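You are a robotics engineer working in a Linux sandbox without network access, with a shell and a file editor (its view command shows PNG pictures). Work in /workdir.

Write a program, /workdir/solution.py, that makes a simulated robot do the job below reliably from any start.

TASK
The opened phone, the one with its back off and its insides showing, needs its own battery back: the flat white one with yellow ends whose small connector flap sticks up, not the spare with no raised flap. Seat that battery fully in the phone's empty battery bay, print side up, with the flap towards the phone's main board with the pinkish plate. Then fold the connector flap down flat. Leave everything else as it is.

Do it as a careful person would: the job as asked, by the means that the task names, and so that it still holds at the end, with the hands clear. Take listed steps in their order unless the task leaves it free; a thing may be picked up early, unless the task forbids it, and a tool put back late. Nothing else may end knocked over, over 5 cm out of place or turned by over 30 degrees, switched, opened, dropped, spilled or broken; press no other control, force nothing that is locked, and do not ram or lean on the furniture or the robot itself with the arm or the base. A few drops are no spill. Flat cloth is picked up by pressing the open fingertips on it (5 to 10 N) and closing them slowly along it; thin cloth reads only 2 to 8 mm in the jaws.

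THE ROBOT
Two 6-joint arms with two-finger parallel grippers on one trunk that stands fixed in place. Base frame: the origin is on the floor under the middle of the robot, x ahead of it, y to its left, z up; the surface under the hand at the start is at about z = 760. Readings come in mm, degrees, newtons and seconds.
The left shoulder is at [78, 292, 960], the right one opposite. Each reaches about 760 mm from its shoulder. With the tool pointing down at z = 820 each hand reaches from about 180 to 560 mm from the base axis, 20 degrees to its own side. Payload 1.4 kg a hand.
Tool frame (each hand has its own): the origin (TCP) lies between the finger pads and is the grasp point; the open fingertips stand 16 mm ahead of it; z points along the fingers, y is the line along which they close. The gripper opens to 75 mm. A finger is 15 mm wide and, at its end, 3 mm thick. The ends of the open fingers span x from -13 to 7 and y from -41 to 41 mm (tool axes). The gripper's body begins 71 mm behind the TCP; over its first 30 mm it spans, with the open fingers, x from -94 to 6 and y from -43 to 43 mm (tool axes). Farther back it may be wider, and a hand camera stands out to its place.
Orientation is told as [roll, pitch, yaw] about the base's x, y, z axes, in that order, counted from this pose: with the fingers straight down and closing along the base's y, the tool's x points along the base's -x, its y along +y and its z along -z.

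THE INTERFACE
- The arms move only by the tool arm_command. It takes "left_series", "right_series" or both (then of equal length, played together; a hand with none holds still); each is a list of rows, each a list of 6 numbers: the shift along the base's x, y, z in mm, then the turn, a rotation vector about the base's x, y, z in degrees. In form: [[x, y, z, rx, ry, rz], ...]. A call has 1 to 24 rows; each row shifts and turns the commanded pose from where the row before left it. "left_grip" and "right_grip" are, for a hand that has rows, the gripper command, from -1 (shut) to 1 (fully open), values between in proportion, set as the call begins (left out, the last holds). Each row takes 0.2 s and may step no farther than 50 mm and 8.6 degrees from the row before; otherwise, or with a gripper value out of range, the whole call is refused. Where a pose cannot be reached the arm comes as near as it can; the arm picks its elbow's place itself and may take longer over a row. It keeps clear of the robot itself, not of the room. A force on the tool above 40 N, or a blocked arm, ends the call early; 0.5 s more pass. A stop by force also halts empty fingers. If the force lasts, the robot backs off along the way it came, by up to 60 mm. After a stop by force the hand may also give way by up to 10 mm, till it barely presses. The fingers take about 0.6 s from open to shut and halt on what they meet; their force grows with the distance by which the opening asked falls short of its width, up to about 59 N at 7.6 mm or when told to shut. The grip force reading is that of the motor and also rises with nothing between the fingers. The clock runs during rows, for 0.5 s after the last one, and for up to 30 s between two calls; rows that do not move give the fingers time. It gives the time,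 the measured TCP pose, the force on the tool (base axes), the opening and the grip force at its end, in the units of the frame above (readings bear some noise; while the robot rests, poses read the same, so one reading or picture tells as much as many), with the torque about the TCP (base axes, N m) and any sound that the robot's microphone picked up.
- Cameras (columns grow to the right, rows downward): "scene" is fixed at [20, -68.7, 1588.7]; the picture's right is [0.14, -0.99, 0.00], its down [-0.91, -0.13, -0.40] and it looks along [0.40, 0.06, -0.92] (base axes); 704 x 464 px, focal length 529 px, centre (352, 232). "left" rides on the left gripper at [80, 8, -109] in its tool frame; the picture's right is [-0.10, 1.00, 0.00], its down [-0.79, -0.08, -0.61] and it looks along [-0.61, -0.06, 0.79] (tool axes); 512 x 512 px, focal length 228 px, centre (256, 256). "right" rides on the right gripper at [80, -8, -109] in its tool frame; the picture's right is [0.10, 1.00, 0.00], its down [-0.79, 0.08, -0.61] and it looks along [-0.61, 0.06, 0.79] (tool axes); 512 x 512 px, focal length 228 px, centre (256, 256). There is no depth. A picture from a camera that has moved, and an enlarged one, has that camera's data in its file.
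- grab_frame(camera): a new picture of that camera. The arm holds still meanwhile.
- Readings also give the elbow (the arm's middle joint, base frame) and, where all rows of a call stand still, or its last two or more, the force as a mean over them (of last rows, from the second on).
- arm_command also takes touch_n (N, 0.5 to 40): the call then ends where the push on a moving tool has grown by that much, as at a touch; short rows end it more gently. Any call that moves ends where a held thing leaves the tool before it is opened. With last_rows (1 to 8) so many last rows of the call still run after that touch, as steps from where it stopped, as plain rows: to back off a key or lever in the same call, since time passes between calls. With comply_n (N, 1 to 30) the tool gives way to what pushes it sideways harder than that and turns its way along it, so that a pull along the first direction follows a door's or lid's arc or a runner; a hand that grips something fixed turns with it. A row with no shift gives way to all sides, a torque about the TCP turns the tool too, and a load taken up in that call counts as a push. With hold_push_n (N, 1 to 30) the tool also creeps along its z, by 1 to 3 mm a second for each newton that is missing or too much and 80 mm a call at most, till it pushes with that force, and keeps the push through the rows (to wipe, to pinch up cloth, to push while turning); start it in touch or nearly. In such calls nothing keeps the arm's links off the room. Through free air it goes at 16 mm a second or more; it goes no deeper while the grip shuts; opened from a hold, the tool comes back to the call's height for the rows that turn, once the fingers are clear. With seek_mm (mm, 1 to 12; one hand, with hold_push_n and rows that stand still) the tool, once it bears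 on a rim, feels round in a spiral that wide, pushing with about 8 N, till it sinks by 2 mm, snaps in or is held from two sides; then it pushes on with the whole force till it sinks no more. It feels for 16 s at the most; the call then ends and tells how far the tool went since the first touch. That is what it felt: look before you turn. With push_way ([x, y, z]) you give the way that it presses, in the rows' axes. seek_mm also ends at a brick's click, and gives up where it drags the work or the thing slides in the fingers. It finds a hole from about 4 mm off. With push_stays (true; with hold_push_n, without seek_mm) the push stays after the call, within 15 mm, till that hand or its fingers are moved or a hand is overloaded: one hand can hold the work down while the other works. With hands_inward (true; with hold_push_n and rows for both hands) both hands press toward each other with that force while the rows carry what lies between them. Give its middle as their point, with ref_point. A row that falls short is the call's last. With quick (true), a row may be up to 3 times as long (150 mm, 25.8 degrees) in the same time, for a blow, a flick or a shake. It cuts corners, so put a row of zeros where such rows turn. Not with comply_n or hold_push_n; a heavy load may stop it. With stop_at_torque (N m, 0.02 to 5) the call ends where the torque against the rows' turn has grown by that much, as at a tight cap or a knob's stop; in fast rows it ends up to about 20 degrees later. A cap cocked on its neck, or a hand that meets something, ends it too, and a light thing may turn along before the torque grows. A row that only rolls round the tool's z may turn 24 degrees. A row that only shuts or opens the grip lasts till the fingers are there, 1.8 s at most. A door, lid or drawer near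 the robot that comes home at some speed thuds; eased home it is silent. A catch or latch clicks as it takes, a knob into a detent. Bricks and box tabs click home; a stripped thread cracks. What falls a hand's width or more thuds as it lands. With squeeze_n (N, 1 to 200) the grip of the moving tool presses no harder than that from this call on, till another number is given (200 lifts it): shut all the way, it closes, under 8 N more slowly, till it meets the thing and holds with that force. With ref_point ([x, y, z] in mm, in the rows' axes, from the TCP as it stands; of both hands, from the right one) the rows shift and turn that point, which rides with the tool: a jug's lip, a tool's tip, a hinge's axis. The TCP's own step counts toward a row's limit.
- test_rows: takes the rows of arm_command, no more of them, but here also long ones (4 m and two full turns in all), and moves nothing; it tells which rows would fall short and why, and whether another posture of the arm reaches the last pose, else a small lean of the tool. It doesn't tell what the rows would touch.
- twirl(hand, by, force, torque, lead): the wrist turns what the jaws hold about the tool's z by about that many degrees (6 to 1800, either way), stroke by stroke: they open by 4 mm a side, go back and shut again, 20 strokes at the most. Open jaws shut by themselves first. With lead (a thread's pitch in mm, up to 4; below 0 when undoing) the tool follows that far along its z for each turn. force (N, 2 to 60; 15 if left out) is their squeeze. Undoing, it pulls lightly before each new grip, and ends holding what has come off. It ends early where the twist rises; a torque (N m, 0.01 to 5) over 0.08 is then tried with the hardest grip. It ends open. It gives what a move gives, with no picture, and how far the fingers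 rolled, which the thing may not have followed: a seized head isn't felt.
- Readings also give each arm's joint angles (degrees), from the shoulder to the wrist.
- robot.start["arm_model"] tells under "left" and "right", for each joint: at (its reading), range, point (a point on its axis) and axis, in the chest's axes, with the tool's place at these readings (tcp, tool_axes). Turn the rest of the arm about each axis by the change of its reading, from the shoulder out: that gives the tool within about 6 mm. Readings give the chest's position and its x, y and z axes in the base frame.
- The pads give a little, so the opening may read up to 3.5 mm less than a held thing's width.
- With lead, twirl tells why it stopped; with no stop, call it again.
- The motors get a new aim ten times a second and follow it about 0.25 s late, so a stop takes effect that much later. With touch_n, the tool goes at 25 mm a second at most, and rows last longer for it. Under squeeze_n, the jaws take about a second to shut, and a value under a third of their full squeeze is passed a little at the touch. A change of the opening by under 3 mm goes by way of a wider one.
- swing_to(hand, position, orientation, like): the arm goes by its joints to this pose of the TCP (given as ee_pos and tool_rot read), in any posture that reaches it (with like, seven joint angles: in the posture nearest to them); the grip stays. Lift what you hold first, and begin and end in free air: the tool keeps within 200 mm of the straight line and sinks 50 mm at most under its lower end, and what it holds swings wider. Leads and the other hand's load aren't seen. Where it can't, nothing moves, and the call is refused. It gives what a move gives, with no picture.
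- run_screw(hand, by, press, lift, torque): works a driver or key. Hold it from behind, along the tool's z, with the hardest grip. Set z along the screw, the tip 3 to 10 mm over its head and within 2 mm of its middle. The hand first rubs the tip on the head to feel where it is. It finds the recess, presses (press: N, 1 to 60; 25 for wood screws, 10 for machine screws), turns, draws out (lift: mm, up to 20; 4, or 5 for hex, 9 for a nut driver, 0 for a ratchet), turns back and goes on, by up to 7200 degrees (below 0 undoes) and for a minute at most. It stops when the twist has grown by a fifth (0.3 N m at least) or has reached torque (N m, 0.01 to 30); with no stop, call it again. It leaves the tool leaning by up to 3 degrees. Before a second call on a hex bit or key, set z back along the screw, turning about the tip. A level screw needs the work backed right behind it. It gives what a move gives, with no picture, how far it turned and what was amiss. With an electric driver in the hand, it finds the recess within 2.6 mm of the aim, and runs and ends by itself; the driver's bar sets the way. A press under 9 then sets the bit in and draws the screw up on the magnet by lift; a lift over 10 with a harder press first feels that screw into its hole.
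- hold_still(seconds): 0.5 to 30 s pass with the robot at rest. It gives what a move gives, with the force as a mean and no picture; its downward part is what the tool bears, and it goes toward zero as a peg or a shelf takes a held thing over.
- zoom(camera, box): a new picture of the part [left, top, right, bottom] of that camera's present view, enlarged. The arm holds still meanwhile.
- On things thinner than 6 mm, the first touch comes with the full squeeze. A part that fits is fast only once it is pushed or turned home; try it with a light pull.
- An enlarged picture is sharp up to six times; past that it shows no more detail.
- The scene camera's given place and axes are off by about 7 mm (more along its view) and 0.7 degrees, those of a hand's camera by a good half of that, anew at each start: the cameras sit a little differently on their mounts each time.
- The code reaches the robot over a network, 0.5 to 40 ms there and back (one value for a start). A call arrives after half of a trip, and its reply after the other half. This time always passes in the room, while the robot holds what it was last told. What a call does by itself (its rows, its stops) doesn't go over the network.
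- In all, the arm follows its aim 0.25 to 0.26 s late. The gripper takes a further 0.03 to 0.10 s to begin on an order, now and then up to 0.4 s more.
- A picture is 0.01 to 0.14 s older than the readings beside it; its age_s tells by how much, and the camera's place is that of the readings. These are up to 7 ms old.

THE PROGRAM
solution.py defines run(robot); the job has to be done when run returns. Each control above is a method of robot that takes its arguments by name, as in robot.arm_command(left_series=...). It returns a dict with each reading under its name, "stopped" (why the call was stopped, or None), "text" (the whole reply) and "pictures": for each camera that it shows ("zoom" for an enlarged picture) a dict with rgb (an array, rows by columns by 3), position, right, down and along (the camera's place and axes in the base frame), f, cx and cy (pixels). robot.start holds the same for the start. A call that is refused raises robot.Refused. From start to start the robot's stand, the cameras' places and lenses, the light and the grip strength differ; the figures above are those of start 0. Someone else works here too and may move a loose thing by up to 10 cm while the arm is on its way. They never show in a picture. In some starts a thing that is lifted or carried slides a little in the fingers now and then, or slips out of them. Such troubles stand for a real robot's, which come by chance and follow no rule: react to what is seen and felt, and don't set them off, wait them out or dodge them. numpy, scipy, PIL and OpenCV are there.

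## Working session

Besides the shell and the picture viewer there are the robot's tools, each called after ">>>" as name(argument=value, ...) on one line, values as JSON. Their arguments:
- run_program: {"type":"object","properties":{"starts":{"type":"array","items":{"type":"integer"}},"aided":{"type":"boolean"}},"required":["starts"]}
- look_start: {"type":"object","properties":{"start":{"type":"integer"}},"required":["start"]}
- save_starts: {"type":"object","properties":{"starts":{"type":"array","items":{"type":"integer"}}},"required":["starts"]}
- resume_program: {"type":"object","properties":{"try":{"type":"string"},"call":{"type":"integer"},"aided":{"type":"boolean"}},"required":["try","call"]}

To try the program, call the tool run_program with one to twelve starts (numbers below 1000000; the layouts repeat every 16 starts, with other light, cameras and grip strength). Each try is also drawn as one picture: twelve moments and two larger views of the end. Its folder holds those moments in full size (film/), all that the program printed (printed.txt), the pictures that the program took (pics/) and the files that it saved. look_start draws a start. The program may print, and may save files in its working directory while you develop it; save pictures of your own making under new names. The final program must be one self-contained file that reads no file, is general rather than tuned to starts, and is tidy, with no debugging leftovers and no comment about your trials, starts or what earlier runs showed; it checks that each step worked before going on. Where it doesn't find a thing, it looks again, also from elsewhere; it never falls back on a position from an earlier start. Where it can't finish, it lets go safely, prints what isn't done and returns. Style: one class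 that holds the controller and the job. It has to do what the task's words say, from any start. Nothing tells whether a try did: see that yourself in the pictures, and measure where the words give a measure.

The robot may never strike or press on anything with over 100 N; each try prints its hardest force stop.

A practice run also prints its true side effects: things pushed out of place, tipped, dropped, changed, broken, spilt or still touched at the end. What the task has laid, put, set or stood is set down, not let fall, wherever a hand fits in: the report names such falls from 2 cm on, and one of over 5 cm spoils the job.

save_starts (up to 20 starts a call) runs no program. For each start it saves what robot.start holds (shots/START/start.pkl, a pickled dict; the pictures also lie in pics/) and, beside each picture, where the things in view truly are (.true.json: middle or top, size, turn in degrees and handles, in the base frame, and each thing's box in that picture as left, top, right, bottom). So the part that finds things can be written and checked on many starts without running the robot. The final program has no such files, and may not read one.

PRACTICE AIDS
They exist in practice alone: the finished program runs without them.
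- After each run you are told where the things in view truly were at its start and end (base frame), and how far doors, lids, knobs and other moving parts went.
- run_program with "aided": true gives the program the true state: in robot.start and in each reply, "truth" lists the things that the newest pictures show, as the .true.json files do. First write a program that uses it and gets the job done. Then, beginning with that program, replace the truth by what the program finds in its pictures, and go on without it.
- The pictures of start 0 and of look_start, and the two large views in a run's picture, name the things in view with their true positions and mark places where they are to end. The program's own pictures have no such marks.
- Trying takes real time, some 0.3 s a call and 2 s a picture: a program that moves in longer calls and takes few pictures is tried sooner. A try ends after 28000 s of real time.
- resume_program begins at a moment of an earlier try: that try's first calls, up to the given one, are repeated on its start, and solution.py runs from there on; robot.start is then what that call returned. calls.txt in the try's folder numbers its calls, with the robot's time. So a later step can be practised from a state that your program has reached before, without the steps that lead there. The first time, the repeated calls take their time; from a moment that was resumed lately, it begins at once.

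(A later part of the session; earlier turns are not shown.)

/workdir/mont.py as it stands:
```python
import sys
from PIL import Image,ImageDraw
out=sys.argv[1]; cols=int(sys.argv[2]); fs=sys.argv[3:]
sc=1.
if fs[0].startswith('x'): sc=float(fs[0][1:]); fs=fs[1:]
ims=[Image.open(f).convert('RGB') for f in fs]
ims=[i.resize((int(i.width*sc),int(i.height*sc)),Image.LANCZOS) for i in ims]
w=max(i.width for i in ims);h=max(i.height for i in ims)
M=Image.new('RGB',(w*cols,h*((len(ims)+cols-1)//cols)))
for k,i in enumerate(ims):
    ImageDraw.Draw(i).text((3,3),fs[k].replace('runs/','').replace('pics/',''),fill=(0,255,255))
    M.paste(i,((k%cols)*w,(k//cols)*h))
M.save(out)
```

```bash
cd /workdir; cat > sq.sh <<'E'
#!/bin/sh
# compact log
sed -E 's/ +/ /g; s/\[ /[/g; s/ \]/]/g; s/([0-9]\.[0-9])[0-9]{3,}/\1/g' $1/printed.txt | grep -v '^ *$' | grep -v "^{" | cut -c1-170
E
sh sq.sh runs/010_start17 | grep -v "fit battery 3 1.0"
```

```text
 . 2.9 [263.17 -101.99 978.2 0.4 0.11 0.4] lag [-3.2 -2. 1.8] [4.7, 2.6, 1.7] 75.0 0.0 
 . 4.4 [261.93 -218.97 990.5 0.11 -0.11 -0.] lag [-1.9 -1. -0.5] [4.2, 3.0, 3.0] 75.0 0.0 
 match scene phone 0.79 [288.2 31.94 775. 0. 0. 78.]
 fit phone 12 0.86 [291.85 32.57 755.68 0.47 -0.45 79.3]
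 match scene battery 0.76 [437.47 20.59 775. 0. 0. 18.]
 fit battery 12 1.0 [439.95 18.81 768.24 1.91 0.54 16.15]
 flap 42 0.88 46
lean (0, 0, 0) [34.93]
 . 12.2 [260.43 30.12 927. 0.39 -0.69 78.7] lag [-0.4 0.9 -1.3] [1.7, 3.8, 1.5] 75.0 0.0 
lean (0, 0, 0) [34.53]
 . 13.9 [292.01 33.84 832.49 -0.17 -0.91 79.22] lag [-0.1 -1. -6.8] [1.0, 1.1, 1.7] 75.0 0.2 
 fit phone 24 0.82 [304.59 31.7 770.85 -0.97 0.45 76.61]
mount [1 1 1 1 1 1 1 1 1 1 1 0 0 1] [-6.7 1.87 1.15] [-0.15 -0.42 -1.12 0.01 -0.01 0.05]
 fit phone 12 0.86 [301.51 25.56 771.92 -0.94 0.42 76.65]
skew [0.63 0.82 0.] [300.64 26.23 771.7 -0. 0. 76.65]
lean (0, -5, 0) [-39.15 14.4]
 . 18.1 [439.45 19.87 827.13 0.24 -5.29 16.83] lag [0.6 -1. -3.5] [-11.6, -9.2, -1.3] 75.0 0.2 
 fit battery 24 1.0 [448.83 13.05 784.09 1.07 0.59 13.33]
in bay [21.38 -147.23 12.39 1.07 0.59 -63.32] [-23.6 -166.79] [12.25 13.44 11.35 12.53]
in bay [0. -0. 0. -0. 0. -0.] [1.9 2.25] [0. -0. 0. -0.]
 fit battery 3 0.96 [448.38 12.75 784.14 0.99 0.62 13.3]
 fit phone 3 0.04 [439.45 10.96 787.47 -3.05 -5.47 13.85]
 fit phone 6 0.04 [439.45 10.97 787.48 -3.05 -5.45 13.85]
 fit phone 12 0.04 [438.8 10.64 787.23 -1.94 -5.38 13.87]
 fit phone 24 0.04 [438.81 10.64 787.22 -1.92 -5.39 13.87]
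 . 20.9 [439.87 20.18 827.24 0.23 -5.4 16.83] lag [0.2 -1.3 -3.6] [-5.2, -4.1, 0.0] 75.0 0.1 
lean (0, -10, 0) [-53.12 7.36 25.77]
 . 22.1 [443.92 13.25 802.17 0.3 -6.66 14.31] lag [1.9 0. 7.3] [5.2, 3.9, -0.3] 75.0 0.2 
 . 22.9 [447.6 12.61 805.83 0.93 -8.56 13.28] lag [1.6 0.1 7.] [11.0, 8.7, -0.9] 75.0 0.1 
 flap 38 0.78 52
 . 24.2 [448.46 13.42 798.97 1.12 -9.55 13.18] lag [2.2 -0.1 5.3] [10.8, 9.4, -1.9] 75.0 0.0 
 . 25.0 [448.99 12.92 796.37 1.11 -9.64 13.07] lag [2.6 0.3 4.] [4.5, 3.9, 0.4] 75.0 0.1 
 . 25.7 [449.51 13.36 796.27 1.22 -9.74 13.06] lag [2.6 0.2 2.1] [2.7, 2.8, 1.0] 75.0 0.2 
 flap 36 0.97 58
 . 27.0 [453.1 15.61 794.91 1.61 -10.54 12.94] lag [-0.8 -1.3 -7.5] [-3.0, -2.6, 0.5] 75.0 0.0 
 . 27.9 [452.07 15.7 786.11 1.62 -10.43 12.94] lag [-2.2 -2.2 -8.7] [1.2, 1.2, 2.7] 75.0 0.0 
 . 28.7 [450.25 13.86 781.16 1.29 -9.54 12.87] lag [-2.2 -1.5 -7.7] [0.3, -0.1, 3.6] 75.0 0.0 
before grip [0.94 -1.16 -2.47 0.16 -10.14 -0.08]
 . 31.3 [449.99 14.27 781.36 1.4 -9.34 12.77] lag [-2. -1.9 -7.9] [-4.2, -4.1, 2.1] 63.2 21.7 
 . 33.0 [447.02 12.28 794.62 0.93 -8.23 12.98] lag [2.7 1.8 8.] [-2.5, -2.2, -2.3] 63.2 21.3 
held [0.72 0.04 -2.37 0.18 -9.95 -0.46]
 . 36.4 [300.96 23.99 797.2 0.58 -8.92 75.86] lag [-0.4 2.7 5.4] [6.0, 7.3, -2.3] 63.2 21.1 
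 fit phone 3 0.78 [298.09 28.75 772.09 0.58 -0.26 77.06]
held [0.79 0.06 -2.45 0.18 -9.96 -0.46]
in bay [-4.61 -3.65 27.64 -0.2 1.3 -0.7] [-3.09 -1.93] [28.75 28.53 26.75 26.53]
 . 37.7 [299.78 28. 791.14 0.37 -10.12 76.33] lag [-0.9 2.6 0.8] [-3.1, -3.9, 0.0] 63.2 21.8 
 . 38.6 [301.38 31. 790.78 0.17 -10.91 76.33] lag [-3.4 0.7 -5.3] [0.7, 0.1, 1.0] 63.2 21.7 
 . 39.8 [297.88 28.81 781.96 0.75 -10.43 76.43] lag [-2.1 1.9 -2.6] [-5.0, -6.7, -0.7] 63.2 21.7 
 fit phone 3 0.57 [296.5 27.4 771.19 1.66 -1.59 77.21]
held [0.79 0.05 -2.45 0.18 -9.96 -0.44]
in bay [1.24 -0.72 13.21 -1.1 1.11 -0.27] [0.53 1.32] [14.67 13.45 12.97 11.74]
 . 40.8 [299.07 28.64 780.66 0.86 -10.51 76.24] lag [-4. 1.3 -7.1] [-0.2, 0.9, 0.3] 43.4 0.0 stopped in row 1 (right hand): the held thing left the tool; the commanded po
 . 42.6 [296.79 26.7 801.12 1.26 -9.52 76.35] lag [2.1 1.7 5.5] [-2.8, -4.3, -0.8] 6.8 0.0 
 . 43.6 [294.79 23.6 816. 1.45 -8.72 76.36] lag [1.9 2.9 7.1] [0.9, -0.3, -2.1] 0.0 2.1 
lean (0, 0, 0) [29.53]
 . 44.5 [298.62 26.93 840.6 0.04 -0.35 76.88] lag [0.3 1. -2.5] [-5.0, -7.8, -0.7] 0.0 1.7 
 fit battery 24 1.0 [297.35 25.29 774.11 -0.05 3.39 76.53]
in bay [-1.78 -1.21 3.01 -1.73 4.95 -0.83] [-0.09 0.42] [7.77 5.86 0.17 -1.74]
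 fit phone 3 0.86 [298.95 27.2 771.95 0.1 0.21 76.87]
in bay [-1.82 0.84 2.21 -0.24 3.12 -0.38] [-0.06 1.11] [4.73 4.47 -0.05 -0.32]
 . 47.7 [298.93 27.06 840.8 0.05 -0.4 76.88] lag [0. 0.9 -2.7] [0.1, 0.2, -0.9] 74.9 0.1 
lean (0, 0, 0) [26.1]
 . 49.5 [298.62 28.74 810.84 -0.17 2.19 76.82] lag [-0.3 -0.9 -4.] [-1.0, -4.0, 0.7] 74.9 0.0 
 . 50.4 [298.98 29.22 803.44 -0.07 2.29 76.53] lag [-1.1 -2.5 -6.9] [0.0, 0.7, 1.5] 74.9 0.0 
 . 51.2 [296.63 25.26 794.39 0.05 3.99 76.27] lag [0.4 -0.4 -3.] [-1.9, -2.6, 0.7] 74.9 0.0 
 . 52.3 [298.18 27.51 787.16 -0.24 2.99 76.33] lag [-0.6 -1.9 -4.2] [-1.0, -2.3, 1.7] 74.9 0.0 
 . 53.1 [298.05 26.44 784.47 -0.55 3.19 76.44] lag [-1. -1.9 -4.8] [1.4, 1.5, 0.7] 74.9 0.1 
 . 54.2 [297.56 26.24 775.67 -0.55 3.19 76.56] lag [-0.9 -1.9 -6.4] [0.1, -0.3, 1.9] 74.9 0.2 
 . 55.0 [297.63 25.95 773.57 -0.46 3.2 76.56] lag [-1.1 -1.8 -8.5] [-1.2, -3.4, 2.7] 74.9 0.1 
 . 55.7 [297.66 26.24 773.37 -0.57 3.16 76.68] lag [-1.2 -2. -11.] [-1.4, -1.4, 3.7] 74.9 0.1 
 . 56.5 [297.56 26.34 773.27 -0.57 3.16 76.68] lag [-1.2 -2.2 -13.5] [-1.2, -1.4, 4.6] 74.9 0.0 
 . 57.3 [297.77 26.72 772.76 -0.16 2.97 77.04] lag [-1.5 -2.7 -15.1] [3.7, 2.6, 4.9] 74.8 0.0 
 . 58.1 [298.17 26.32 772.66 -0.16 2.97 77.04] lag [-2.2 -2.7 -15.] [1.1, 3.1, 5.2] 74.9 0.0 
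 . 58.8 [297.92 26.93 772.46 -0.34 2.87 76.63] lag [-2.4 -3.5 -14.8] [2.3, 5.0, 5.2] 75.0 0.9 
 . 59.6 [298.55 26.53 772.26 -0.46 2.88 76.65] lag [-3.4 -3.6 -14.6] [2.9, 3.7, 5.8] 75.0 0.9 
 . 60.3 [298.37 26.5 772.26 -0.55 2.99 76.65] lag [-3.9 -3.9 -14.6] [0.3, 0.9, 5.3] 75.0 0.6 
 . 61.1 [298.37 26.5 772.26 -0.55 2.99 76.65] lag [-4.5 -4.2 -14.6] [-1.3, -0.1, 6.3] 75.0 0.9 
before grip [0.38 -0.24 -1.4 -0.32 -0.05 0.2]
 . 67.8 [296.87 26.5 770.56 -0.56 2.99 76.56] lag [-3. -4.2 -12.9] [1.4, 2.3, 4.4] 67.2 20.6 
 . 70.4 [294.82 23.45 791.6 0.04 4.36 76.65] lag [1.8 2.7 11.4] [2.6, 3.6, -4.1] 67.4 22.7 
held [0.33 2.13 -1.3 0.6 1.66 0.16]
 . 71.8 [296.52 28.33 800.34 0.52 2.35 77.15] lag [0.5 -0.4 3.6] [-0.2, 1.2, -1.0] 49.6 0.0 
 . 73.4 [295.41 27.98 821.96 0.86 2.97 77.33] lag [1. 0.2 4.4] [-1.3, -2.6, -0.3] 19.4 0.0 
 . 74.3 [294.85 27.62 835.97 0.94 3.56 77.45] lag [0.5 0.2 5.7] [3.8, 5.8, -0.9] 0.0 44.0 
lean (0, 0, 0) [26.21]
 . 75.1 [297.31 28.81 853.31 -0.05 0.46 77.23] lag [1.2 -1.4 3.3] [4.0, 6.1, 1.3] 0.0 42.9 
 fit battery 24 1.0 [295.74 26.48 772.43 -0.14 0.29 76.96]
in bay [-1.43 2.96 0.46 -0.24 0.07 0.09] [0.42 -0.78] [0.65 0.39 0.54 0.27]
 fit phone 3 0.9 [296.98 27.79 772.53 -0.03 0.08 77.07]
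in bay [-1.54 0.94 -0.07 -0.15 0.22 -0.13] [0.29 1.21] [0.18 0.01 -0.15 -0.32]
lean (0, 0, 0) [31.59]
 . 77.4 [297.5 28.5 853.21 -0.05 0.46 77.12] lag [1. -1.1 3.4] [2.7, 3.9, -0.4] 0.0 43.1 
 . 79.5 [298.58 28.08 817.4 -0.45 -0.63 77.] lag [-1.2 -1.8 -6.1] [-1.4, -2.7, 1.3] 0.0 43.3 
 . 80.9 [296.96 27.21 796.71 -0.15 0.07 77.12] lag [-1.6 -1.9 -5.6] [0.0, -0.3, 1.6] 0.0 43.8 
 . 81.6 [296.69 26.83 791.31 -0.23 0. 76.88] lag [-2.2 -1.9 -6.] [0.6, 1.4, 1.9] 0.0 44.1 
 . 82.7 [295.39 27.03 785.21 -0.26 0. 76.99] lag [-2.3 -1.6 -6.2] [2.6, 3.8, 1.0] 0.0 43.5 
 . 83.5 [295.29 27.53 783.41 -0.26 0. 76.99] lag [-2.7 -1.7 -6.4] [-1.0, -1.4, 1.4] 0.0 44.1 
 . 84.3 [293.34 24.77 777.42 0.06 0.97 76.83] lag [-1.2 0.9 -2.9] [3.1, 2.0, -0.9] 0.0 44.3 
 . 85.1 [293.95 25.53 776.82 0.06 0.79 76.83] lag [-1.1 1.5 -4.8] [-1.7, -2.9, 1.1] 0.0 44.2 
 . 85.8 [296.09 29.66 774.81 -0.25 -0.12 76.83] lag [-2.8 -1.4 -5.3] [1.9, 2.9, 0.9] 0.0 44.2 
 . 86.6 [295.69 29.16 772.81 -0.25 -0.12 76.83] lag [-3.1 -1.9 -5.8] [1.8, 0.4, 0.7] 0.0 43.9 
 . 87.5 [296.93 29.98 772.51 -0.35 -0.22 76.7] lag [-4.8 -3.6 -8.] [2.3, 3.9, 2.8] 0.0 43.3 heard: snap
 . 88.3 [296.86 30.8 772.31 -0.45 -0.34 76.83] lag [-4.9 -5.6 -10.3] [2.0, 1.1, 4.1] 0.0 43.7 
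 . 89.0 [297.26 30.4 772.11 -0.45 -0.34 76.7] lag [-5.4 -4.6 -12.6] [0.1, -0.5, 4.9] 0.0 43.2 
 . 89.8 [296.95 30.47 772.11 -0.47 -0.23 76.88] lag [-4.7 -5.1 -15.1] [-1.7, -3.8, 5.0] 0.0 44.1 
pressed True 0.7 [1.52 -2.2 0.63 -0.29 -0.42 -0.3]
 . 92.1 [295.38 27.2 787.72 -0.07 0.86 76.94] lag [1.4 3. 8.4] [0.2, -0.3, -2.6] 0.0 44.2 
in bay [1.08 2.82 -1.05 -0.14 0.11 0.12] [0.75 -0.67] [-0.89 -1.04 -1.06 -1.22]
 fit phone 3 0.88 [295.22 29.06 772.64 -0.07 -0.02 77.21]
in bay [0.11 0.03 0.1 -0.19 0.21 -0.12] [1.73 2.13] [0.36 0.15 0.04 -0.17]
lean (0, 0, 0) [20.5]
 . 94.0 [295.48 27.3 787.92 -0.07 0.86 76.94] lag [1.3 2.9 8.2] [-0.2, -0.3, -2.0] 0.0 43.7 
 . 95.5 [307.06 58.28 800.9 -0.67 -1.03 77.1] lag [-2. 0.3 -3.3] [-4.3, -5.1, 0.5] 0.0 43.3 
 . 96.5 [307.69 65.17 792.91 -0.55 -0.23 77.29] lag [-2.7 -0.3 -2.8] [-3.7, -5.9, 0.6] 0.0 44.3 
 . 97.2 [307.52 65.82 790.61 -0.35 -0.01 76.99] lag [-3.1 0.5 -2.5] [-4.1, -8.1, 0.0] 0.0 44.0 
 . 98.2 [306.41 70.8 787.11 -0.36 0.07 77.12] lag [-3.3 -0.7 -3.2] [-4.5, -10.2, 1.0] 0.0 44.2 
 . 99.0 [305.98 71.01 785.41 0.06 0.47 77.23] lag [-3.6 -0.8 -3.3] [-1.0, -3.6, -0.8] 0.0 44.3 
 . 99.7 [306. 71.99 785.01 0.04 0.18 77.23] lag [-3.7 -1. -5.4] [-1.5, -3.4, 0.3] 0.0 43.4 
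 . 100.5 [305.6 72.72 783.01 0.05 0.06 77.23] lag [-3.4 -1.4 -5.9] [1.5, 2.0, 1.2] 0.0 44.0 
 . 101.2 [305.8 72.69 779.91 0.04 0.18 77.23] lag [-3.4 -0.9 -5.3] [-0.1, -1.0, 1.7] 0.0 44.2 
 . 102.0 [305.81 73.72 778.11 0.05 0.06 77.3] lag [-3.1 -0.4 -6.] [-2.6, -4.3, 1.4] 0.0 44.5 
 . 102.7 [306.2 74.59 775.31 0.04 0.18 77.3] lag [-3. 0.2 -5.7] [-2.8, -5.4, 1.7] 0.0 43.2 
 . 103.4 [306.06 74.94 775.21 0.13 0.36 77.3] lag [-2.6 1.2 -8.1] [-4.8, -8.2, 2.0] 0.0 43.1 
 . 104.2 [306.04 75.21 774.32 -0.23 0.79 76.94] lag [-2. 2.1 -9.7] [0.6, -2.7, 1.7] 0.0 43.2 heard: thud
 . 104.9 [306.01 75.22 774.12 -0.18 0.79 76.94] lag [-1.6 3.3 -12.] [-3.4, -5.8, 3.2] 0.0 44.1 
 . 105.7 [306.12 75.44 774.01 -0.16 0.68 76.99] lag [-1.2 4.3 -14.4] [1.3, 2.3, 5.7] 0.0 43.2 
 . 106.4 [305.91 75.42 773.82 -0.18 0.79 76.99] lag [-0.6 5. -16.7] [0.3, -2.4, 5.4] 0.0 44.3 
 . 107.2 [306.42 75.37 773.91 -0.15 0.57 76.99] lag [-0.6 5.1 -19.3] [2.7, 4.9, 6.6] 0.0 44.2 
 . 107.9 [306.72 75.34 773.82 -0.16 0.68 76.99] lag [-0.7 5. -21.7] [1.9, 3.3, 8.3] 0.0 44.3 
pressed True 0.2 [-3.31 -0.54 0.75 -0.2 0.62 -0.21]
 . 110.7 [306. 72.19 788.73 0.04 1.66 77.05] lag [0.6 2.9 9.1] [0.0, 1.0, -1.8] 0.0 44.0 
 . 114.5 [298.28 49.83 816.21 0.65 -0.02 151.69] lag [-0.8 0.8 5.4] [2.0, 3.3, -0.8] 0.0 43.6 
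 fit battery 12 1.0 [295.29 28.32 772.35 0.46 -0.15 77.26]
 flap 0 0.92 2
in bay [-0.7 -0.23 -0.29 0.53 -0.12 0.05] [1.17 1.99] [-0.68 -0.09 -0.49 0.1]
 fit phone 3 0.85 [295.3 28.06 772.44 0.29 -0.28 77.32]
in bay [0.25 0.04 -0.07 0.19 0.2 -0.06] [1.62 2.17] [-0.02 0.18 -0.33 -0.12]
The battery is seated and its flap lies flat.
 . 116.5 [298.19 48.66 852.52 1.31 -0.01 151.69] lag [0. 1. 7.5] [4.3, 4.4, -1.7] 0.0 43.6 
 . 119.2 [270.41 48.52 950.61 -0.13 -0.28 95.51] lag [-10.2 0.2 29.4] [-1.8, -1.7, -0.7] 0.0 43.9 right hand out of reach, approached as far as the arm can: row 11 (row 1
 . 123.0 [271.4 -218.2 958. -0.13 0.29 19.58] lag [-11.4 -2. 32.] [2.0, 1.8, 1.4] 0.0 43.4 
```

```bash
cd /workdir && grep -n -E "zoom" runs/010_start17/calls.txt | cut -c1-80 | sed -n 14,30p
```

```text
34:34 36.4 s zoom
38:38 39.8 s zoom
43:43 44.6 s zoom
44:44 44.9 s zoom
49:49 51.2 s zoom
52:52 53.1 s zoom
63:63 61.1 s zoom
66:66 70.4 s zoom
71:71 75.1 s zoom
72:72 75.4 s zoom
77:77 81.7 s zoom
88:88 89.8 s zoom
90:90 92.1 s zoom
95:95 97.3 s zoom
110:110 108.0 s zoom
113:113 114.5 s zoom
114:114 114.8 s zoom
```

```bash
cd /workdir && cd runs/010_start17/pics && ls | grep png | tr '\n' ' '; cd /workdir; python3 mont.py pics/a.png 3 runs/010_start17/pics/0{38,44,52,63,66,72}_zoom.png || echo fail
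```

```text
000_left.png 000_right.png 000_scene.png 004_scene.png 005_zoom.png 006_scene.png 007_zoom.png 011_zoom.png 012_zoom.png 013_zoom.png 016_zoom.png 017_zoom.png 021_zoom.png 022_zoom.png 027_zoom.png 028_zoom.png 033_zoom.png 036_zoom.png 039_zoom.png 043_zoom.png 049_zoom.png 050_zoom.png 056_zoom.png 060_zoom.png 072_zoom.png 076_zoom.png 082_zoom.png 083_zoom.png 089_zoom.png 101_zoom.png 104_zoom.png 110_zoom.png 126_zoom.png 130_zoom.png 131_zoom.png 132_zoom.png 137_right.png failTraceback (most recent call last):
  File "/workdir/mont.py", line 6, in <module>
    ims=[Image.open(f).convert('RGB') for f in fs]
         ~~~~~~~~~~^^^
    fp = builtins.open(filename, "rb")
FileNotFoundError: [Errno 2] No such file or directory: 'runs/010_start17/pics/038_zoom.png'
```

```bash
cd /workdir; python3 mont.py pics/a.png 3 runs/010_start17/pics/0{43,50,60,72,76,83}_zoom.png
```

```text
(no output)
```

View /workdir/pics/a.png

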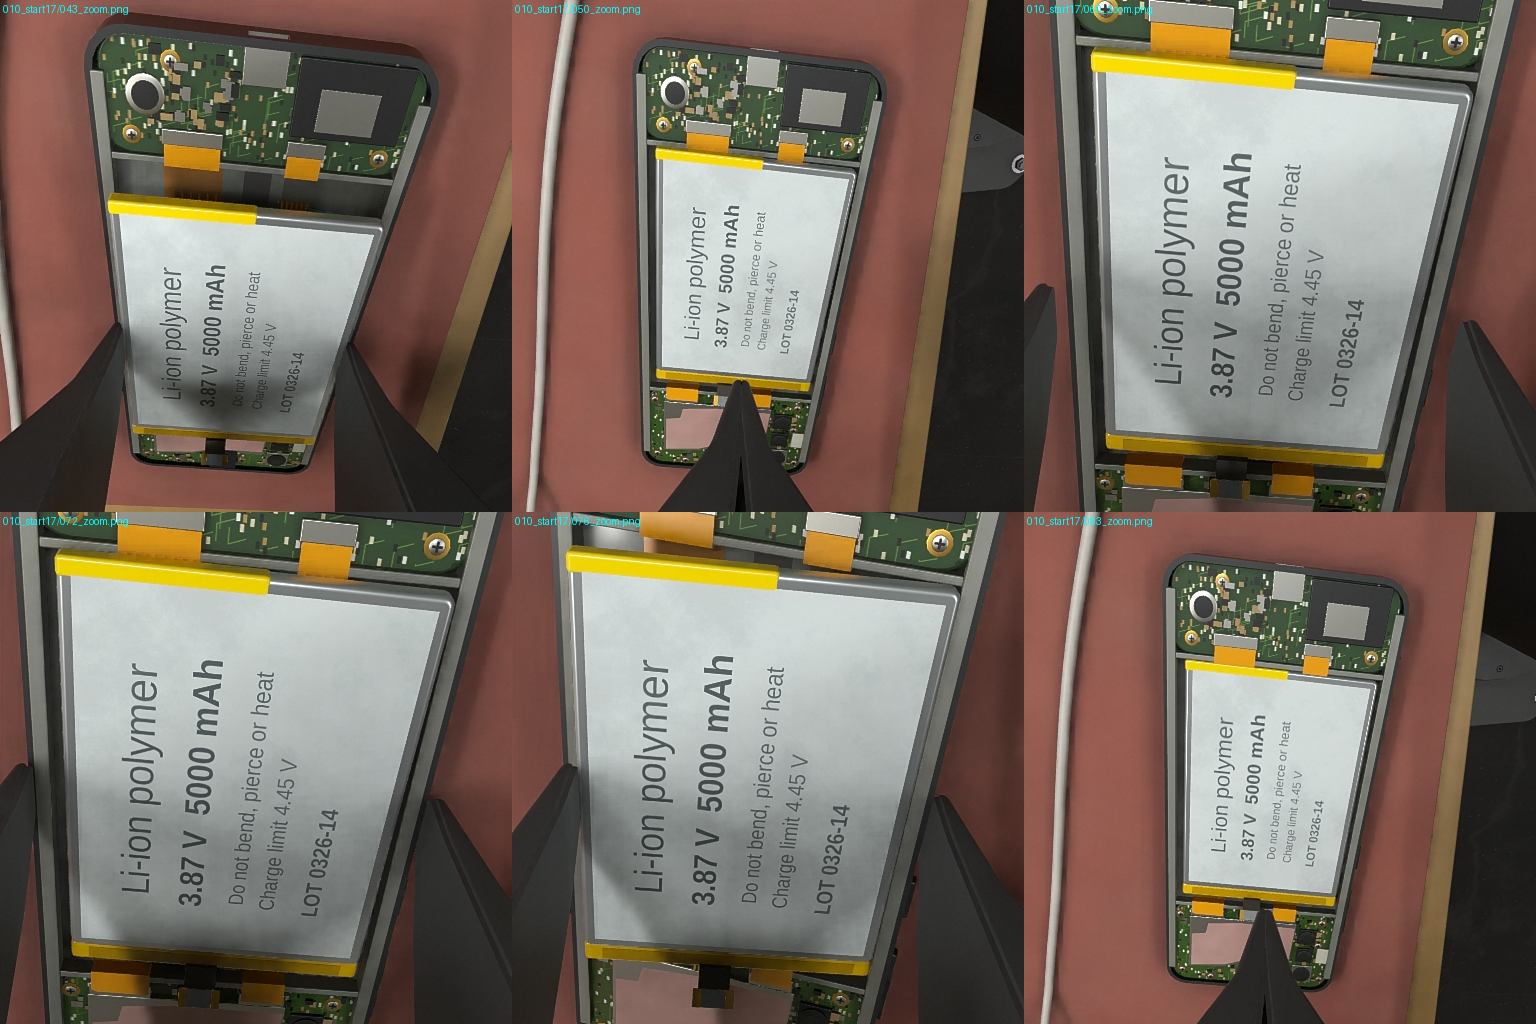

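```bash
cd /workdir; sh sq.sh runs/010_start18 | grep -v "fit battery 3 1.0" | grep -v "^in bay \[0. " | head -100; echo; sh sq.sh runs/010_start19 | grep -v "fit battery 3 1.0" | grep -v "^ \. [0-9. ]*\[.*[0-9] $"
```

```text
 . 3.7 [262.2 -170.92 979. 0.29 -0. 0.17] lag [-2.2 1. 1.] [3.2, 0.5, 1.3] 74.9 0.1 
 . 4.8 [262.36 -218.94 988.9 0.17 -0.17 0.11] lag [-2.3 -1. 1.1] [3.5, 2.8, 2.3] 74.9 0.0 
 match scene phone 0.79 [339.6 33.29 775. 0. 0. 78.]
 fit phone 12 0.85 [342.7 34.06 767.37 0.14 -0.29 79.57]
 match scene battery 0.83 [493.77 22.06 775. 0. 0. 18.]
 fit battery 12 1.0 [490.94 21.05 780.57 1.64 0.21 16.43]
 flap 42 0.89 48
lean (0, 0, 0) [26.65]
 . 12.4 [259.41 32.18 939.5 0.12 -0.6 79.11] lag [0.6 1. -2.1] [-2.7, -5.8, -1.5] 74.9 0.1 
lean (0, 0, 0) [26.28]
 . 14.4 [341.57 32.1 841.4 0.17 -0.3 79.4] lag [1.1 2.1 -4.] [-5.5, -6.5, 0.1] 74.9 0.1 
 fit phone 24 0.76 [353.6 35.41 772.75 -0.9 -1.45 82.12]
mount [1 1 1 1 1 1 1 1 1 0 1 1 1 1] [1.59 4.14 -1.28] [-0.41 0.42 0.77 0. -0. -0.16]
 fit phone 12 0.74 [349.7 37.75 771.44 -0.6 -1.44 82.]
skew [-1.34 0.8 0.] [348.73 36.11 771.23 -0. -0. 81.99]
lean (0, -15, 0) [-117.52 -96.95 -34.15 18.31]
 . 18.9 [490.81 23.75 840.73 0.3 -15.43 17.01] lag [0.2 -2.5 -3.8] [-3.2, -2.3, 1.2] 74.9 0.2 
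 fit battery 24 1.0 [499.04 18.29 785.98 -0.1 -0.59 18.47]
in bay [3.31 -151.33 14.75 -0.1 -0.59 -63.52] [-5.44 -170.87] [14.36 14.25 15.25 15.14]
in bay [-0. 0. -0. 0. 0. -0.] [1.9 2.25] [-0. -0. -0. -0.]
 fit phone 3 0.05 [500.51 19.56 788.43 -1.33 -6.36 19.51]
 fit phone 6 0.07 [499.48 19.44 791.66 -6.49 -4.9 19.77]
 fit phone 12 0.07 [499.89 19.66 790.68 -5.87 -5.69 19.61]
 fit phone 24 0.07 [499.47 19.47 791.64 -6.58 -4.87 19.77]
 . 21.6 [490.91 23.65 840.73 0.3 -15.43 17.01] lag [0.1 -2.4 -3.8] [-1.2, -0.5, 0.7] 74.9 0.0 
lean (0, -15, 0) [-123.59 -104.06 -45.48 14.78]
 . 23.2 [497.86 19.35 822.24 0.11 -15.67 17.51] lag [-1.3 -1.9 -7.3] [6.3, 4.4, 1.6] 74.9 0.0 
 . 24.1 [498.62 18.3 813.63 -0.07 -15.43 17.8] lag [-1.5 -1.7 -7.7] [-4.7, -2.8, 0.8] 74.9 0.1 
 flap 32 0.96 56
 . 25.6 [494.93 15.87 790.47 -0.48 -14.6 18.49] lag [1.5 0.7 2.3] [3.2, 4.2, 0.5] 74.9 0.0 
 . 26.4 [496.74 17.56 791.7 -0.36 -15.13 18.78] lag [1.8 0.9 4.2] [0.2, 0.1, -1.1] 74.9 0.0 
 . 27.1 [497.04 16.85 791.5 -0.35 -15.13 18.68] lag [2.2 2.2 6.7] [-4.8, -2.4, -0.9] 74.9 0.1 
 . 27.8 [497.08 17.12 791.32 -0.17 -15.31 18.7] lag [2.8 3.1 9.3] [-1.4, -0.6, -1.0] 74.9 0.1 
 . 28.6 [498.47 17.98 795.05 -0.07 -15.71 18.61] lag [2. 3.3 8.1] [4.1, 4.0, -0.7] 74.9 0.2 
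 flap 34 0.96 60
 . 29.8 [499.88 19.77 792.69 0.12 -16.21 18.6] lag [0.3 2.8 2.3] [8.0, 5.9, 0.0] 74.9 0.0 
 . 30.8 [498.12 20.39 789.27 0.23 -16.02 18.71] lag [0.6 2.2 -0.8] [2.7, 1.8, -1.0] 74.9 0.1 
 . 31.6 [498.65 20.48 788.88 0.23 -16.12 18.4] lag [-0. 1.7 -4.6] [-5.8, -4.0, 1.0] 74.9 0.0 
 . 32.4 [499.75 21.1 785.88 0.34 -16.13 18.38] lag [-1.7 0.6 -5.5] [0.3, 1.2, -0.9] 74.9 0.1 
 . 33.2 [499.18 20.45 783.56 0.24 -15.82 18.41] lag [-2.4 0.4 -5.] [-12.7, -8.5, 0.7] 74.9 0.0 
before grip [2.46 -0.76 -1.87 0.16 -15.25 -0.25]
 . 35.8 [499. 21.38 783.57 0.34 -15.9 18.41] lag [-2.2 -0.5 -5.] [1.6, 0.5, 1.2] 63.4 23.4 
 . 37.6 [499.22 20.56 802.34 0.36 -15.63 18.4] lag [-0.3 0.8 2.2] [9.4, 6.5, -2.0] 63.4 23.2 
held [2.43 0.04 -2.07 -0.06 -14.76 -0.29]
 . 40.9 [349.52 35.33 800.12 0.41 -13.64 80.94] lag [-0.6 2.9 8.4] [2.1, 2.7, -1.8] 63.4 22.8 
 fit phone 3 0.24 [347.71 36.72 772.84 -0.7 -0.19 82.09]
 fit phone 6 0.83 [348. 38.95 772.56 -0.65 0.11 82.12]
held [2.51 0.05 -2.13 -0.06 -14.77 -0.28]
in bay [-5.91 -2.38 29.7 1.1 1.02 -0.76] [-4.43 -0.71] [29.88 31.1 28.31 29.53]
 . 42.4 [348.78 40.53 794.51 -0.57 -14.85 82.04] lag [-0.8 2.1 1.8] [1.4, 1.5, -0.7] 63.4 22.5 
 . 43.4 [349.27 42.68 792.05 -0.88 -15.47 82.25] lag [-1.6 0.9 -3.9] [-0.5, -0.7, 0.9] 63.4 23.4 
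 . 44.3 [347.3 42.85 786.95 -1.06 -15.36 82.42] lag [-0.3 -0. -5.3] [0.1, -0.4, 1.6] 63.4 23.1 
 . 45.1 [346.22 39.57 779.76 -0.47 -14.26 82.12] lag [1.2 2.1 -1.1] [-4.1, -3.7, 0.0] 63.4 23.5 
 . 45.8 [347.19 41.49 781.77 -0.65 -14.36 81.94] lag [1.6 1.5 -1.] [-1.8, -1.1, 0.7] 63.4 23.7 
 fit phone 3 0.8 [348.13 39.32 772.5 -0.83 -0.09 81.92]
held [2.54 0.03 -2.15 -0.04 -14.77 -0.28]
in bay [-0.5 1.05 11.46 0.21 0.5 0.14] [1.32 1.09] [11.73 11.96 10.96 11.2]
 . 46.8 [351.08 44.01 780.84 -1.24 -15.27 82.03] lag [-1.3 -0.6 -4.6] [-0.1, -0.7, 0.7] 63.4 23.2 
 . 47.5 [349.12 42.53 776.22 -1.06 -14.95 82.04] lag [-1.2 -0.7 -3.8] [0.7, 0.3, 0.8] 63.4 23.3 
 . 48.3 [349.02 42.53 776.32 -1.06 -14.95 82.04] lag [-1.5 -1.1 -4.5] [0.1, -0.3, 0.1] 63.4 23.3 
 . 49.0 [349.06 41.51 775.21 -0.78 -14.86 81.62] lag [-2. -0.6 -4.1] [1.1, 1.6, -0.3] 63.4 23.1 
 . 49.8 [348.75 41.71 775.01 -0.77 -14.85 81.74] lag [-2.2 -0.6 -3.8] [-0.2, -0.7, -0.3] 63.4 22.9 
 fit battery 3 0.99 [348.41 39.21 777.14 -0.72 -0.09 81.83]
 fit phone 3 0.8 [349.16 38.39 772.52 -0.78 -0.16 81.79]
held [2.53 0.04 -2.14 -0.04 -14.76 -0.29]
in bay [0.72 0.8 4.63 0.06 0.07 0.04] [1.16 1.42] [4.65 4.72 4.54 4.61]
 . 52.0 [347.72 41.69 774.7 -0.66 -14.75 81.72] lag [-1.2 -0.6 -3.5] [1.5, 1.5, 1.2] 72.0 0.0 
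 . 53.7 [345.3 37.65 792.23 -0. -13.76 81.54] lag [2.2 3.8 8.4] [3.9, 4.2, -3.3] 72.4 0.1 
 . 54.7 [342.15 33.78 808.98 0.52 -13.07 81.37] lag [3. 3.7 8.1] [-4.3, -3.7, -1.6] 72.4 0.0 
lean (0, 0, 0) [25.98]
 . 55.8 [347.1 36.97 835.49 0.3 -0.67 82.01] lag [1.3 2.4 -3.3] [-4.1, -6.9, -1.2] 72.4 0.1 
 fit battery 24 1.0 [346.62 38.15 771.7 -0.24 0.36 82.27]
in bay [-0.6 2.49 -0.79 0.54 0.52 0.49] [1.04 -0.62] [-0.69 -0.09 -1.49 -0.89]
 fit phone 3 0.76 [347.42 37.33 771.78 -0.11 -0.08 82.19]
in bay [0.67 0.89 -0.03 -0.13 0.45 0.08] [1.18 1.3] [0.4 0.25 -0.3 -0.45]
lean (0, 0, 0) [27.03]
 . 61.4 [347.87 38.21 835.69 0. -0.46 81.78] lag [0.6 1.1 -3.5] [-1.0, -1.9, 0.5] 0.7 0.0 
 . 63.1 [348.45 38.99 806.49 -0.29 -0.45 82.01] lag [-0.9 0.5 -7.9] [2.3, 4.1, 2.2] 0.7 0.1 
 . 64.3 [347. 37.31 791. 0.1 0.64 82.19] lag [-0.9 1.5 -5.5] [-0.8, -1.7, 0.6] 0.7 0.1 
 . 65.0 [347.48 38.67 788.4 -0.51 0.34 82.18] lag [-1.5 0.8 -5.2] [3.6, 4.4, 1.3] 0.7 0.0 
 . 65.9 [346.85 39.5 786. -0.39 0.23 82.18] lag [-1.6 0.5 -6.8] [-4.7, -5.4, 1.3] 0.7 0.1 
 . 66.7 [346.65 39.57 785. -0.4 0.35 82.3] lag [-1.7 0.3 -8.2] [-1.5, -1.6, 0.9] 0.7 0.0 
 . 67.4 [347.39 39.42 781.7 -0.47 0.11 82.47] lag [-2.5 0.4 -7.4] [3.0, 3.4, 0.6] 0.7 0.0 
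 . 68.2 [347.42 39.27 778.8 -0.57 -0.07 82.41] lag [-2.9 0.5 -7.] [4.5, 4.6, -0.2] 0.7 0.0 
 . 69.0 [346.22 39.88 776.8 -0.57 -0.07 82.59] lag [-2.2 -0. -7.5] [0.8, 0.9, 2.0] 0.7 0.1 
 . 69.7 [346.52 40.08 774.2 -0.57 -0.07 82.59] lag [-2.3 -0.5 -7.4] [0.3, 0.3, 0.8] 0.7 0.1 
 . 70.5 [345.81 38.59 771.5 -0.59 0.22 82.47] lag [-1.6 0.5 -7.2] [-2.7, -4.3, 3.9] 0.7 0.0 heard: snap
 . 71.2 [346.51 38.06 771.8 -0.57 0.34 82.41] lag [-1.9 1.4 -10.] [-2.8, -4.6, 2.9] 0.7 0.1 
 . 72.0 [346.98 37.77 771.8 -0.51 0.34 82.18] lag [-2.4 2.3 -12.5] [-0.6, -0.3, 3.3] 0.7 0.0 
 . 72.7 [346.27 38.34 771.1 -0.49 0.46 82.3] lag [-1.9 2.5 -14.3] [-3.6, -5.7, 5.4] 0.7 0.1 
 . 73.5 [346.34 38.32 771.1 -0.41 0.52 82.3] lag [-1.9 3. -16.8] [-4.1, -5.7, 5.6] 0.7 0.1 
pressed True -0.5 [-0.75 0.55 0.59 -0.16 0.46 0.11]
 . 76.0 [344.46 32.93 786.7 0.12 1.65 82.21] lag [1.7 5.1 8.4] [-0.1, 1.1, -2.8] 0.7 0.1 
in bay [1.58 0.65 -1.27 -0.13 0.15 -0.] [0.32 1.6] [-1.08 -1.22 -1.31 -1.45]
 fit phone 3 0.88 [347.99 37.39 772.15 0.11 -0.12 82.04]
in bay [0.13 0.04 0.07 -0.31 0.3 0.04] [1.75 2.19] [0.47 0.13 0.01 -0.33]
lean (0, 0, 0) [9.15]
 . 77.9 [344.57 33.06 786.8 0.1 1.53 82.18] lag [1.6 5. 8.3] [-0.5, 0.8, -0.8] 0.7 0.1 
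 . 79.7 [357.48 65.72 800.9 -1.08 -0.67 82.48] lag [-2.7 3. -3.8] [-4.3, -6.6, 0.2] 0.7 0.1 
 . 80.6 [356.98 73.52 794.3 -0.79 -0.28 82.01] lag [-2.9 2.8 -5.1] [-5.9, -8.2, -0.2] 0.7 0.0 

 match scene phone 0.83 [294.28 -16.38 775. 0. 0. 78.]
 fit phone 12 0.85 [294.5 -17.51 776.34 0.3 -0.84 79.28]
 match scene battery 0.88 [445.93 -31.34 775. 0. 0. 18.]
 fit battery 12 1.0 [442.56 -31.33 788.67 1.51 0.81 16.1]
 flap 42 0.88 46
lean (0, 0, 0) [38.11]
lean (0, 0, 0) [37.18]
 fit phone 24 0.77 [304.26 -34.75 769.59 2.31 2.43 81.57]
mount [1 1 1 1 1 1 1 1 1 0 1 1 1 1] [-1.25 1.52 0.19] [0.06 0.11 -0.68 0.02 -0.03 -0.13]
 fit phone 12 0.79 [302.28 -35.54 769.76 2.26 2.38 81.48]
skew [2.01 -2.59 0.] [306. -32.64 769.5 0. 0. 81.43]
lean (0, -5, 0) [-10.57 15.79]
 fit battery 24 1.0 [451.29 -42.88 783.6 2.64 0.89 18.19]
in bay [11.53 -145.19 14.1 2.64 0.89 -63.24] [-13.76 -164.74] [13.32 16.25 11.96 14.88]
in bay [-0. 0. 0. -0. 0. -0.] [1.9 2.25] [0. -0. 0. -0.]
 fit phone 3 0.0 [445.08 -43.69 786.25 -1.32 -4.56 19.49]
 fit phone 6 0.02 [442.24 -45.11 787.25 1.37 -5.67 19.32]
 fit phone 12 0.02 [442.27 -45.17 787.13 2.38 -5.35 19.38]
 fit phone 24 0.02 [442.26 -45.17 787.13 2.3 -5.4 19.38]
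lean (0, -5, 0) [-15.54 16.01]
 flap 30 0.96 52
 flap 32 0.97 52
before grip [-0.51 -0.08 -3.46 0.13 -4.52 0.27]
held [-0.89 -0. -3.45 0.14 -4.11 0.16]
 fit phone 3 0.21 [306.39 -31.04 768.62 1.64 -1.16 81.95]
 fit phone 6 0.84 [302.17 -30.99 770.02 0.72 -0.45 81.71]
held [-0.83 0.01 -3.5 0.13 -4.17 0.16]
in bay [-3.78 -5.1 28.28 -0.39 1.2 -1.17] [-2.5 -3.74] [29.41 28.98 27.57 27.14]
 fit phone 3 0.85 [302.66 -31.13 769.4 0.67 -0.38 81.64]
held [-0.83 0. -3.52 0.13 -4.16 0.16]
in bay [-0.63 0.7 12.14 0.12 -0.11 0.19] [1.16 1.4] [11.99 12.12 12.16 12.29]
 fit phone 3 0.82 [302.56 -31.55 769.57 0.61 -0.31 81.66]
held [-0.85 0.01 -3.52 0.13 -4.15 0.15]
in bay [1.07 -0.07 4.67 0.09 -0.2 0.19] [0.73 2.04] [4.47 4.56 4.77 4.87]
 fit phone 3 0.84 [302.54 -31.5 769.69 0.61 -0.28 81.63]
held [-0.84 -0.01 -3.5 0.11 -4.15 0.14]
in bay [-0.26 -0.3 4.73 -0.09 0.16 -0.01] [1.63 1.94] [4.9 4.8 4.65 4.55]
lean (0, 0, 0) [33.75]
 fit battery 24 1.0 [302.27 -33.06 770.49 0.67 0.57 81.56]
in bay [-1.57 0.05 0.81 0.06 0.84 -0.07] [0.29 2.14] [1.42 1.49 0.13 0.19]
 fit phone 3 0.75 [302.65 -31.85 770.1 0.94 0.03 81.58]
in bay [-0.29 -0.27 -0. -0.37 0.29 -0.02] [1.61 1.97] [0.43 0.01 -0.02 -0.43]
lean (0, 0, 0) [33.67]
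 . 63.8 [303.35 -32.07 770.56 0.54 0.13 81.43] lag [-1.8 -0.4 -6.9] [-0.4, 0.3, 3.1] 0.5 0.1 heard: snap
pressed True 0.1 [-0.04 0.5 0.31 -0. 0.19 0.07]
in bay [0.18 -1.04 0.16 -0.3 0. -0.2] [1.61 1.05] [0.33 0. 0.32 -0.01]
 fit phone 3 0.88 [303.68 -32.46 771.03 0.93 -0.19 81.33]
in bay [0.16 0.01 0.04 -0.2 0.4 -0.] [1.74 2.23] [0.46 0.23 -0.16 -0.38]
lean (0, 0, 0) [25.61]
 . 79.3 [314.87 13.62 772.76 0.85 0.23 81.55] lag [-1.2 4.6 -7.6] [-2.3, -3.6, 3.5] 0.5 0.0 heard: thud
pressed True 0.3 [-3.63 0.69 0.54 0.08 0.22 0.03]
 fit battery 12 1.0 [302.38 -32.09 771.42 0.9 -0.61 81.13]
 flap -2 0.92 2
in bay [0.17 1.35 0.36 -0.03 -0.42 -0.19] [1.62 0.75] [0.05 0.02 0.7 0.67]
 fit phone 3 0.84 [302.2 -32.28 771.58 1.08 -0.75 81.21]
in bay [0.28 -0.03 -0.14 -0.17 0.08 -0.03] [1.6 2.19] [0.02 -0.17 -0.11 -0.3]
The battery is seated and its flap lies flat.
```

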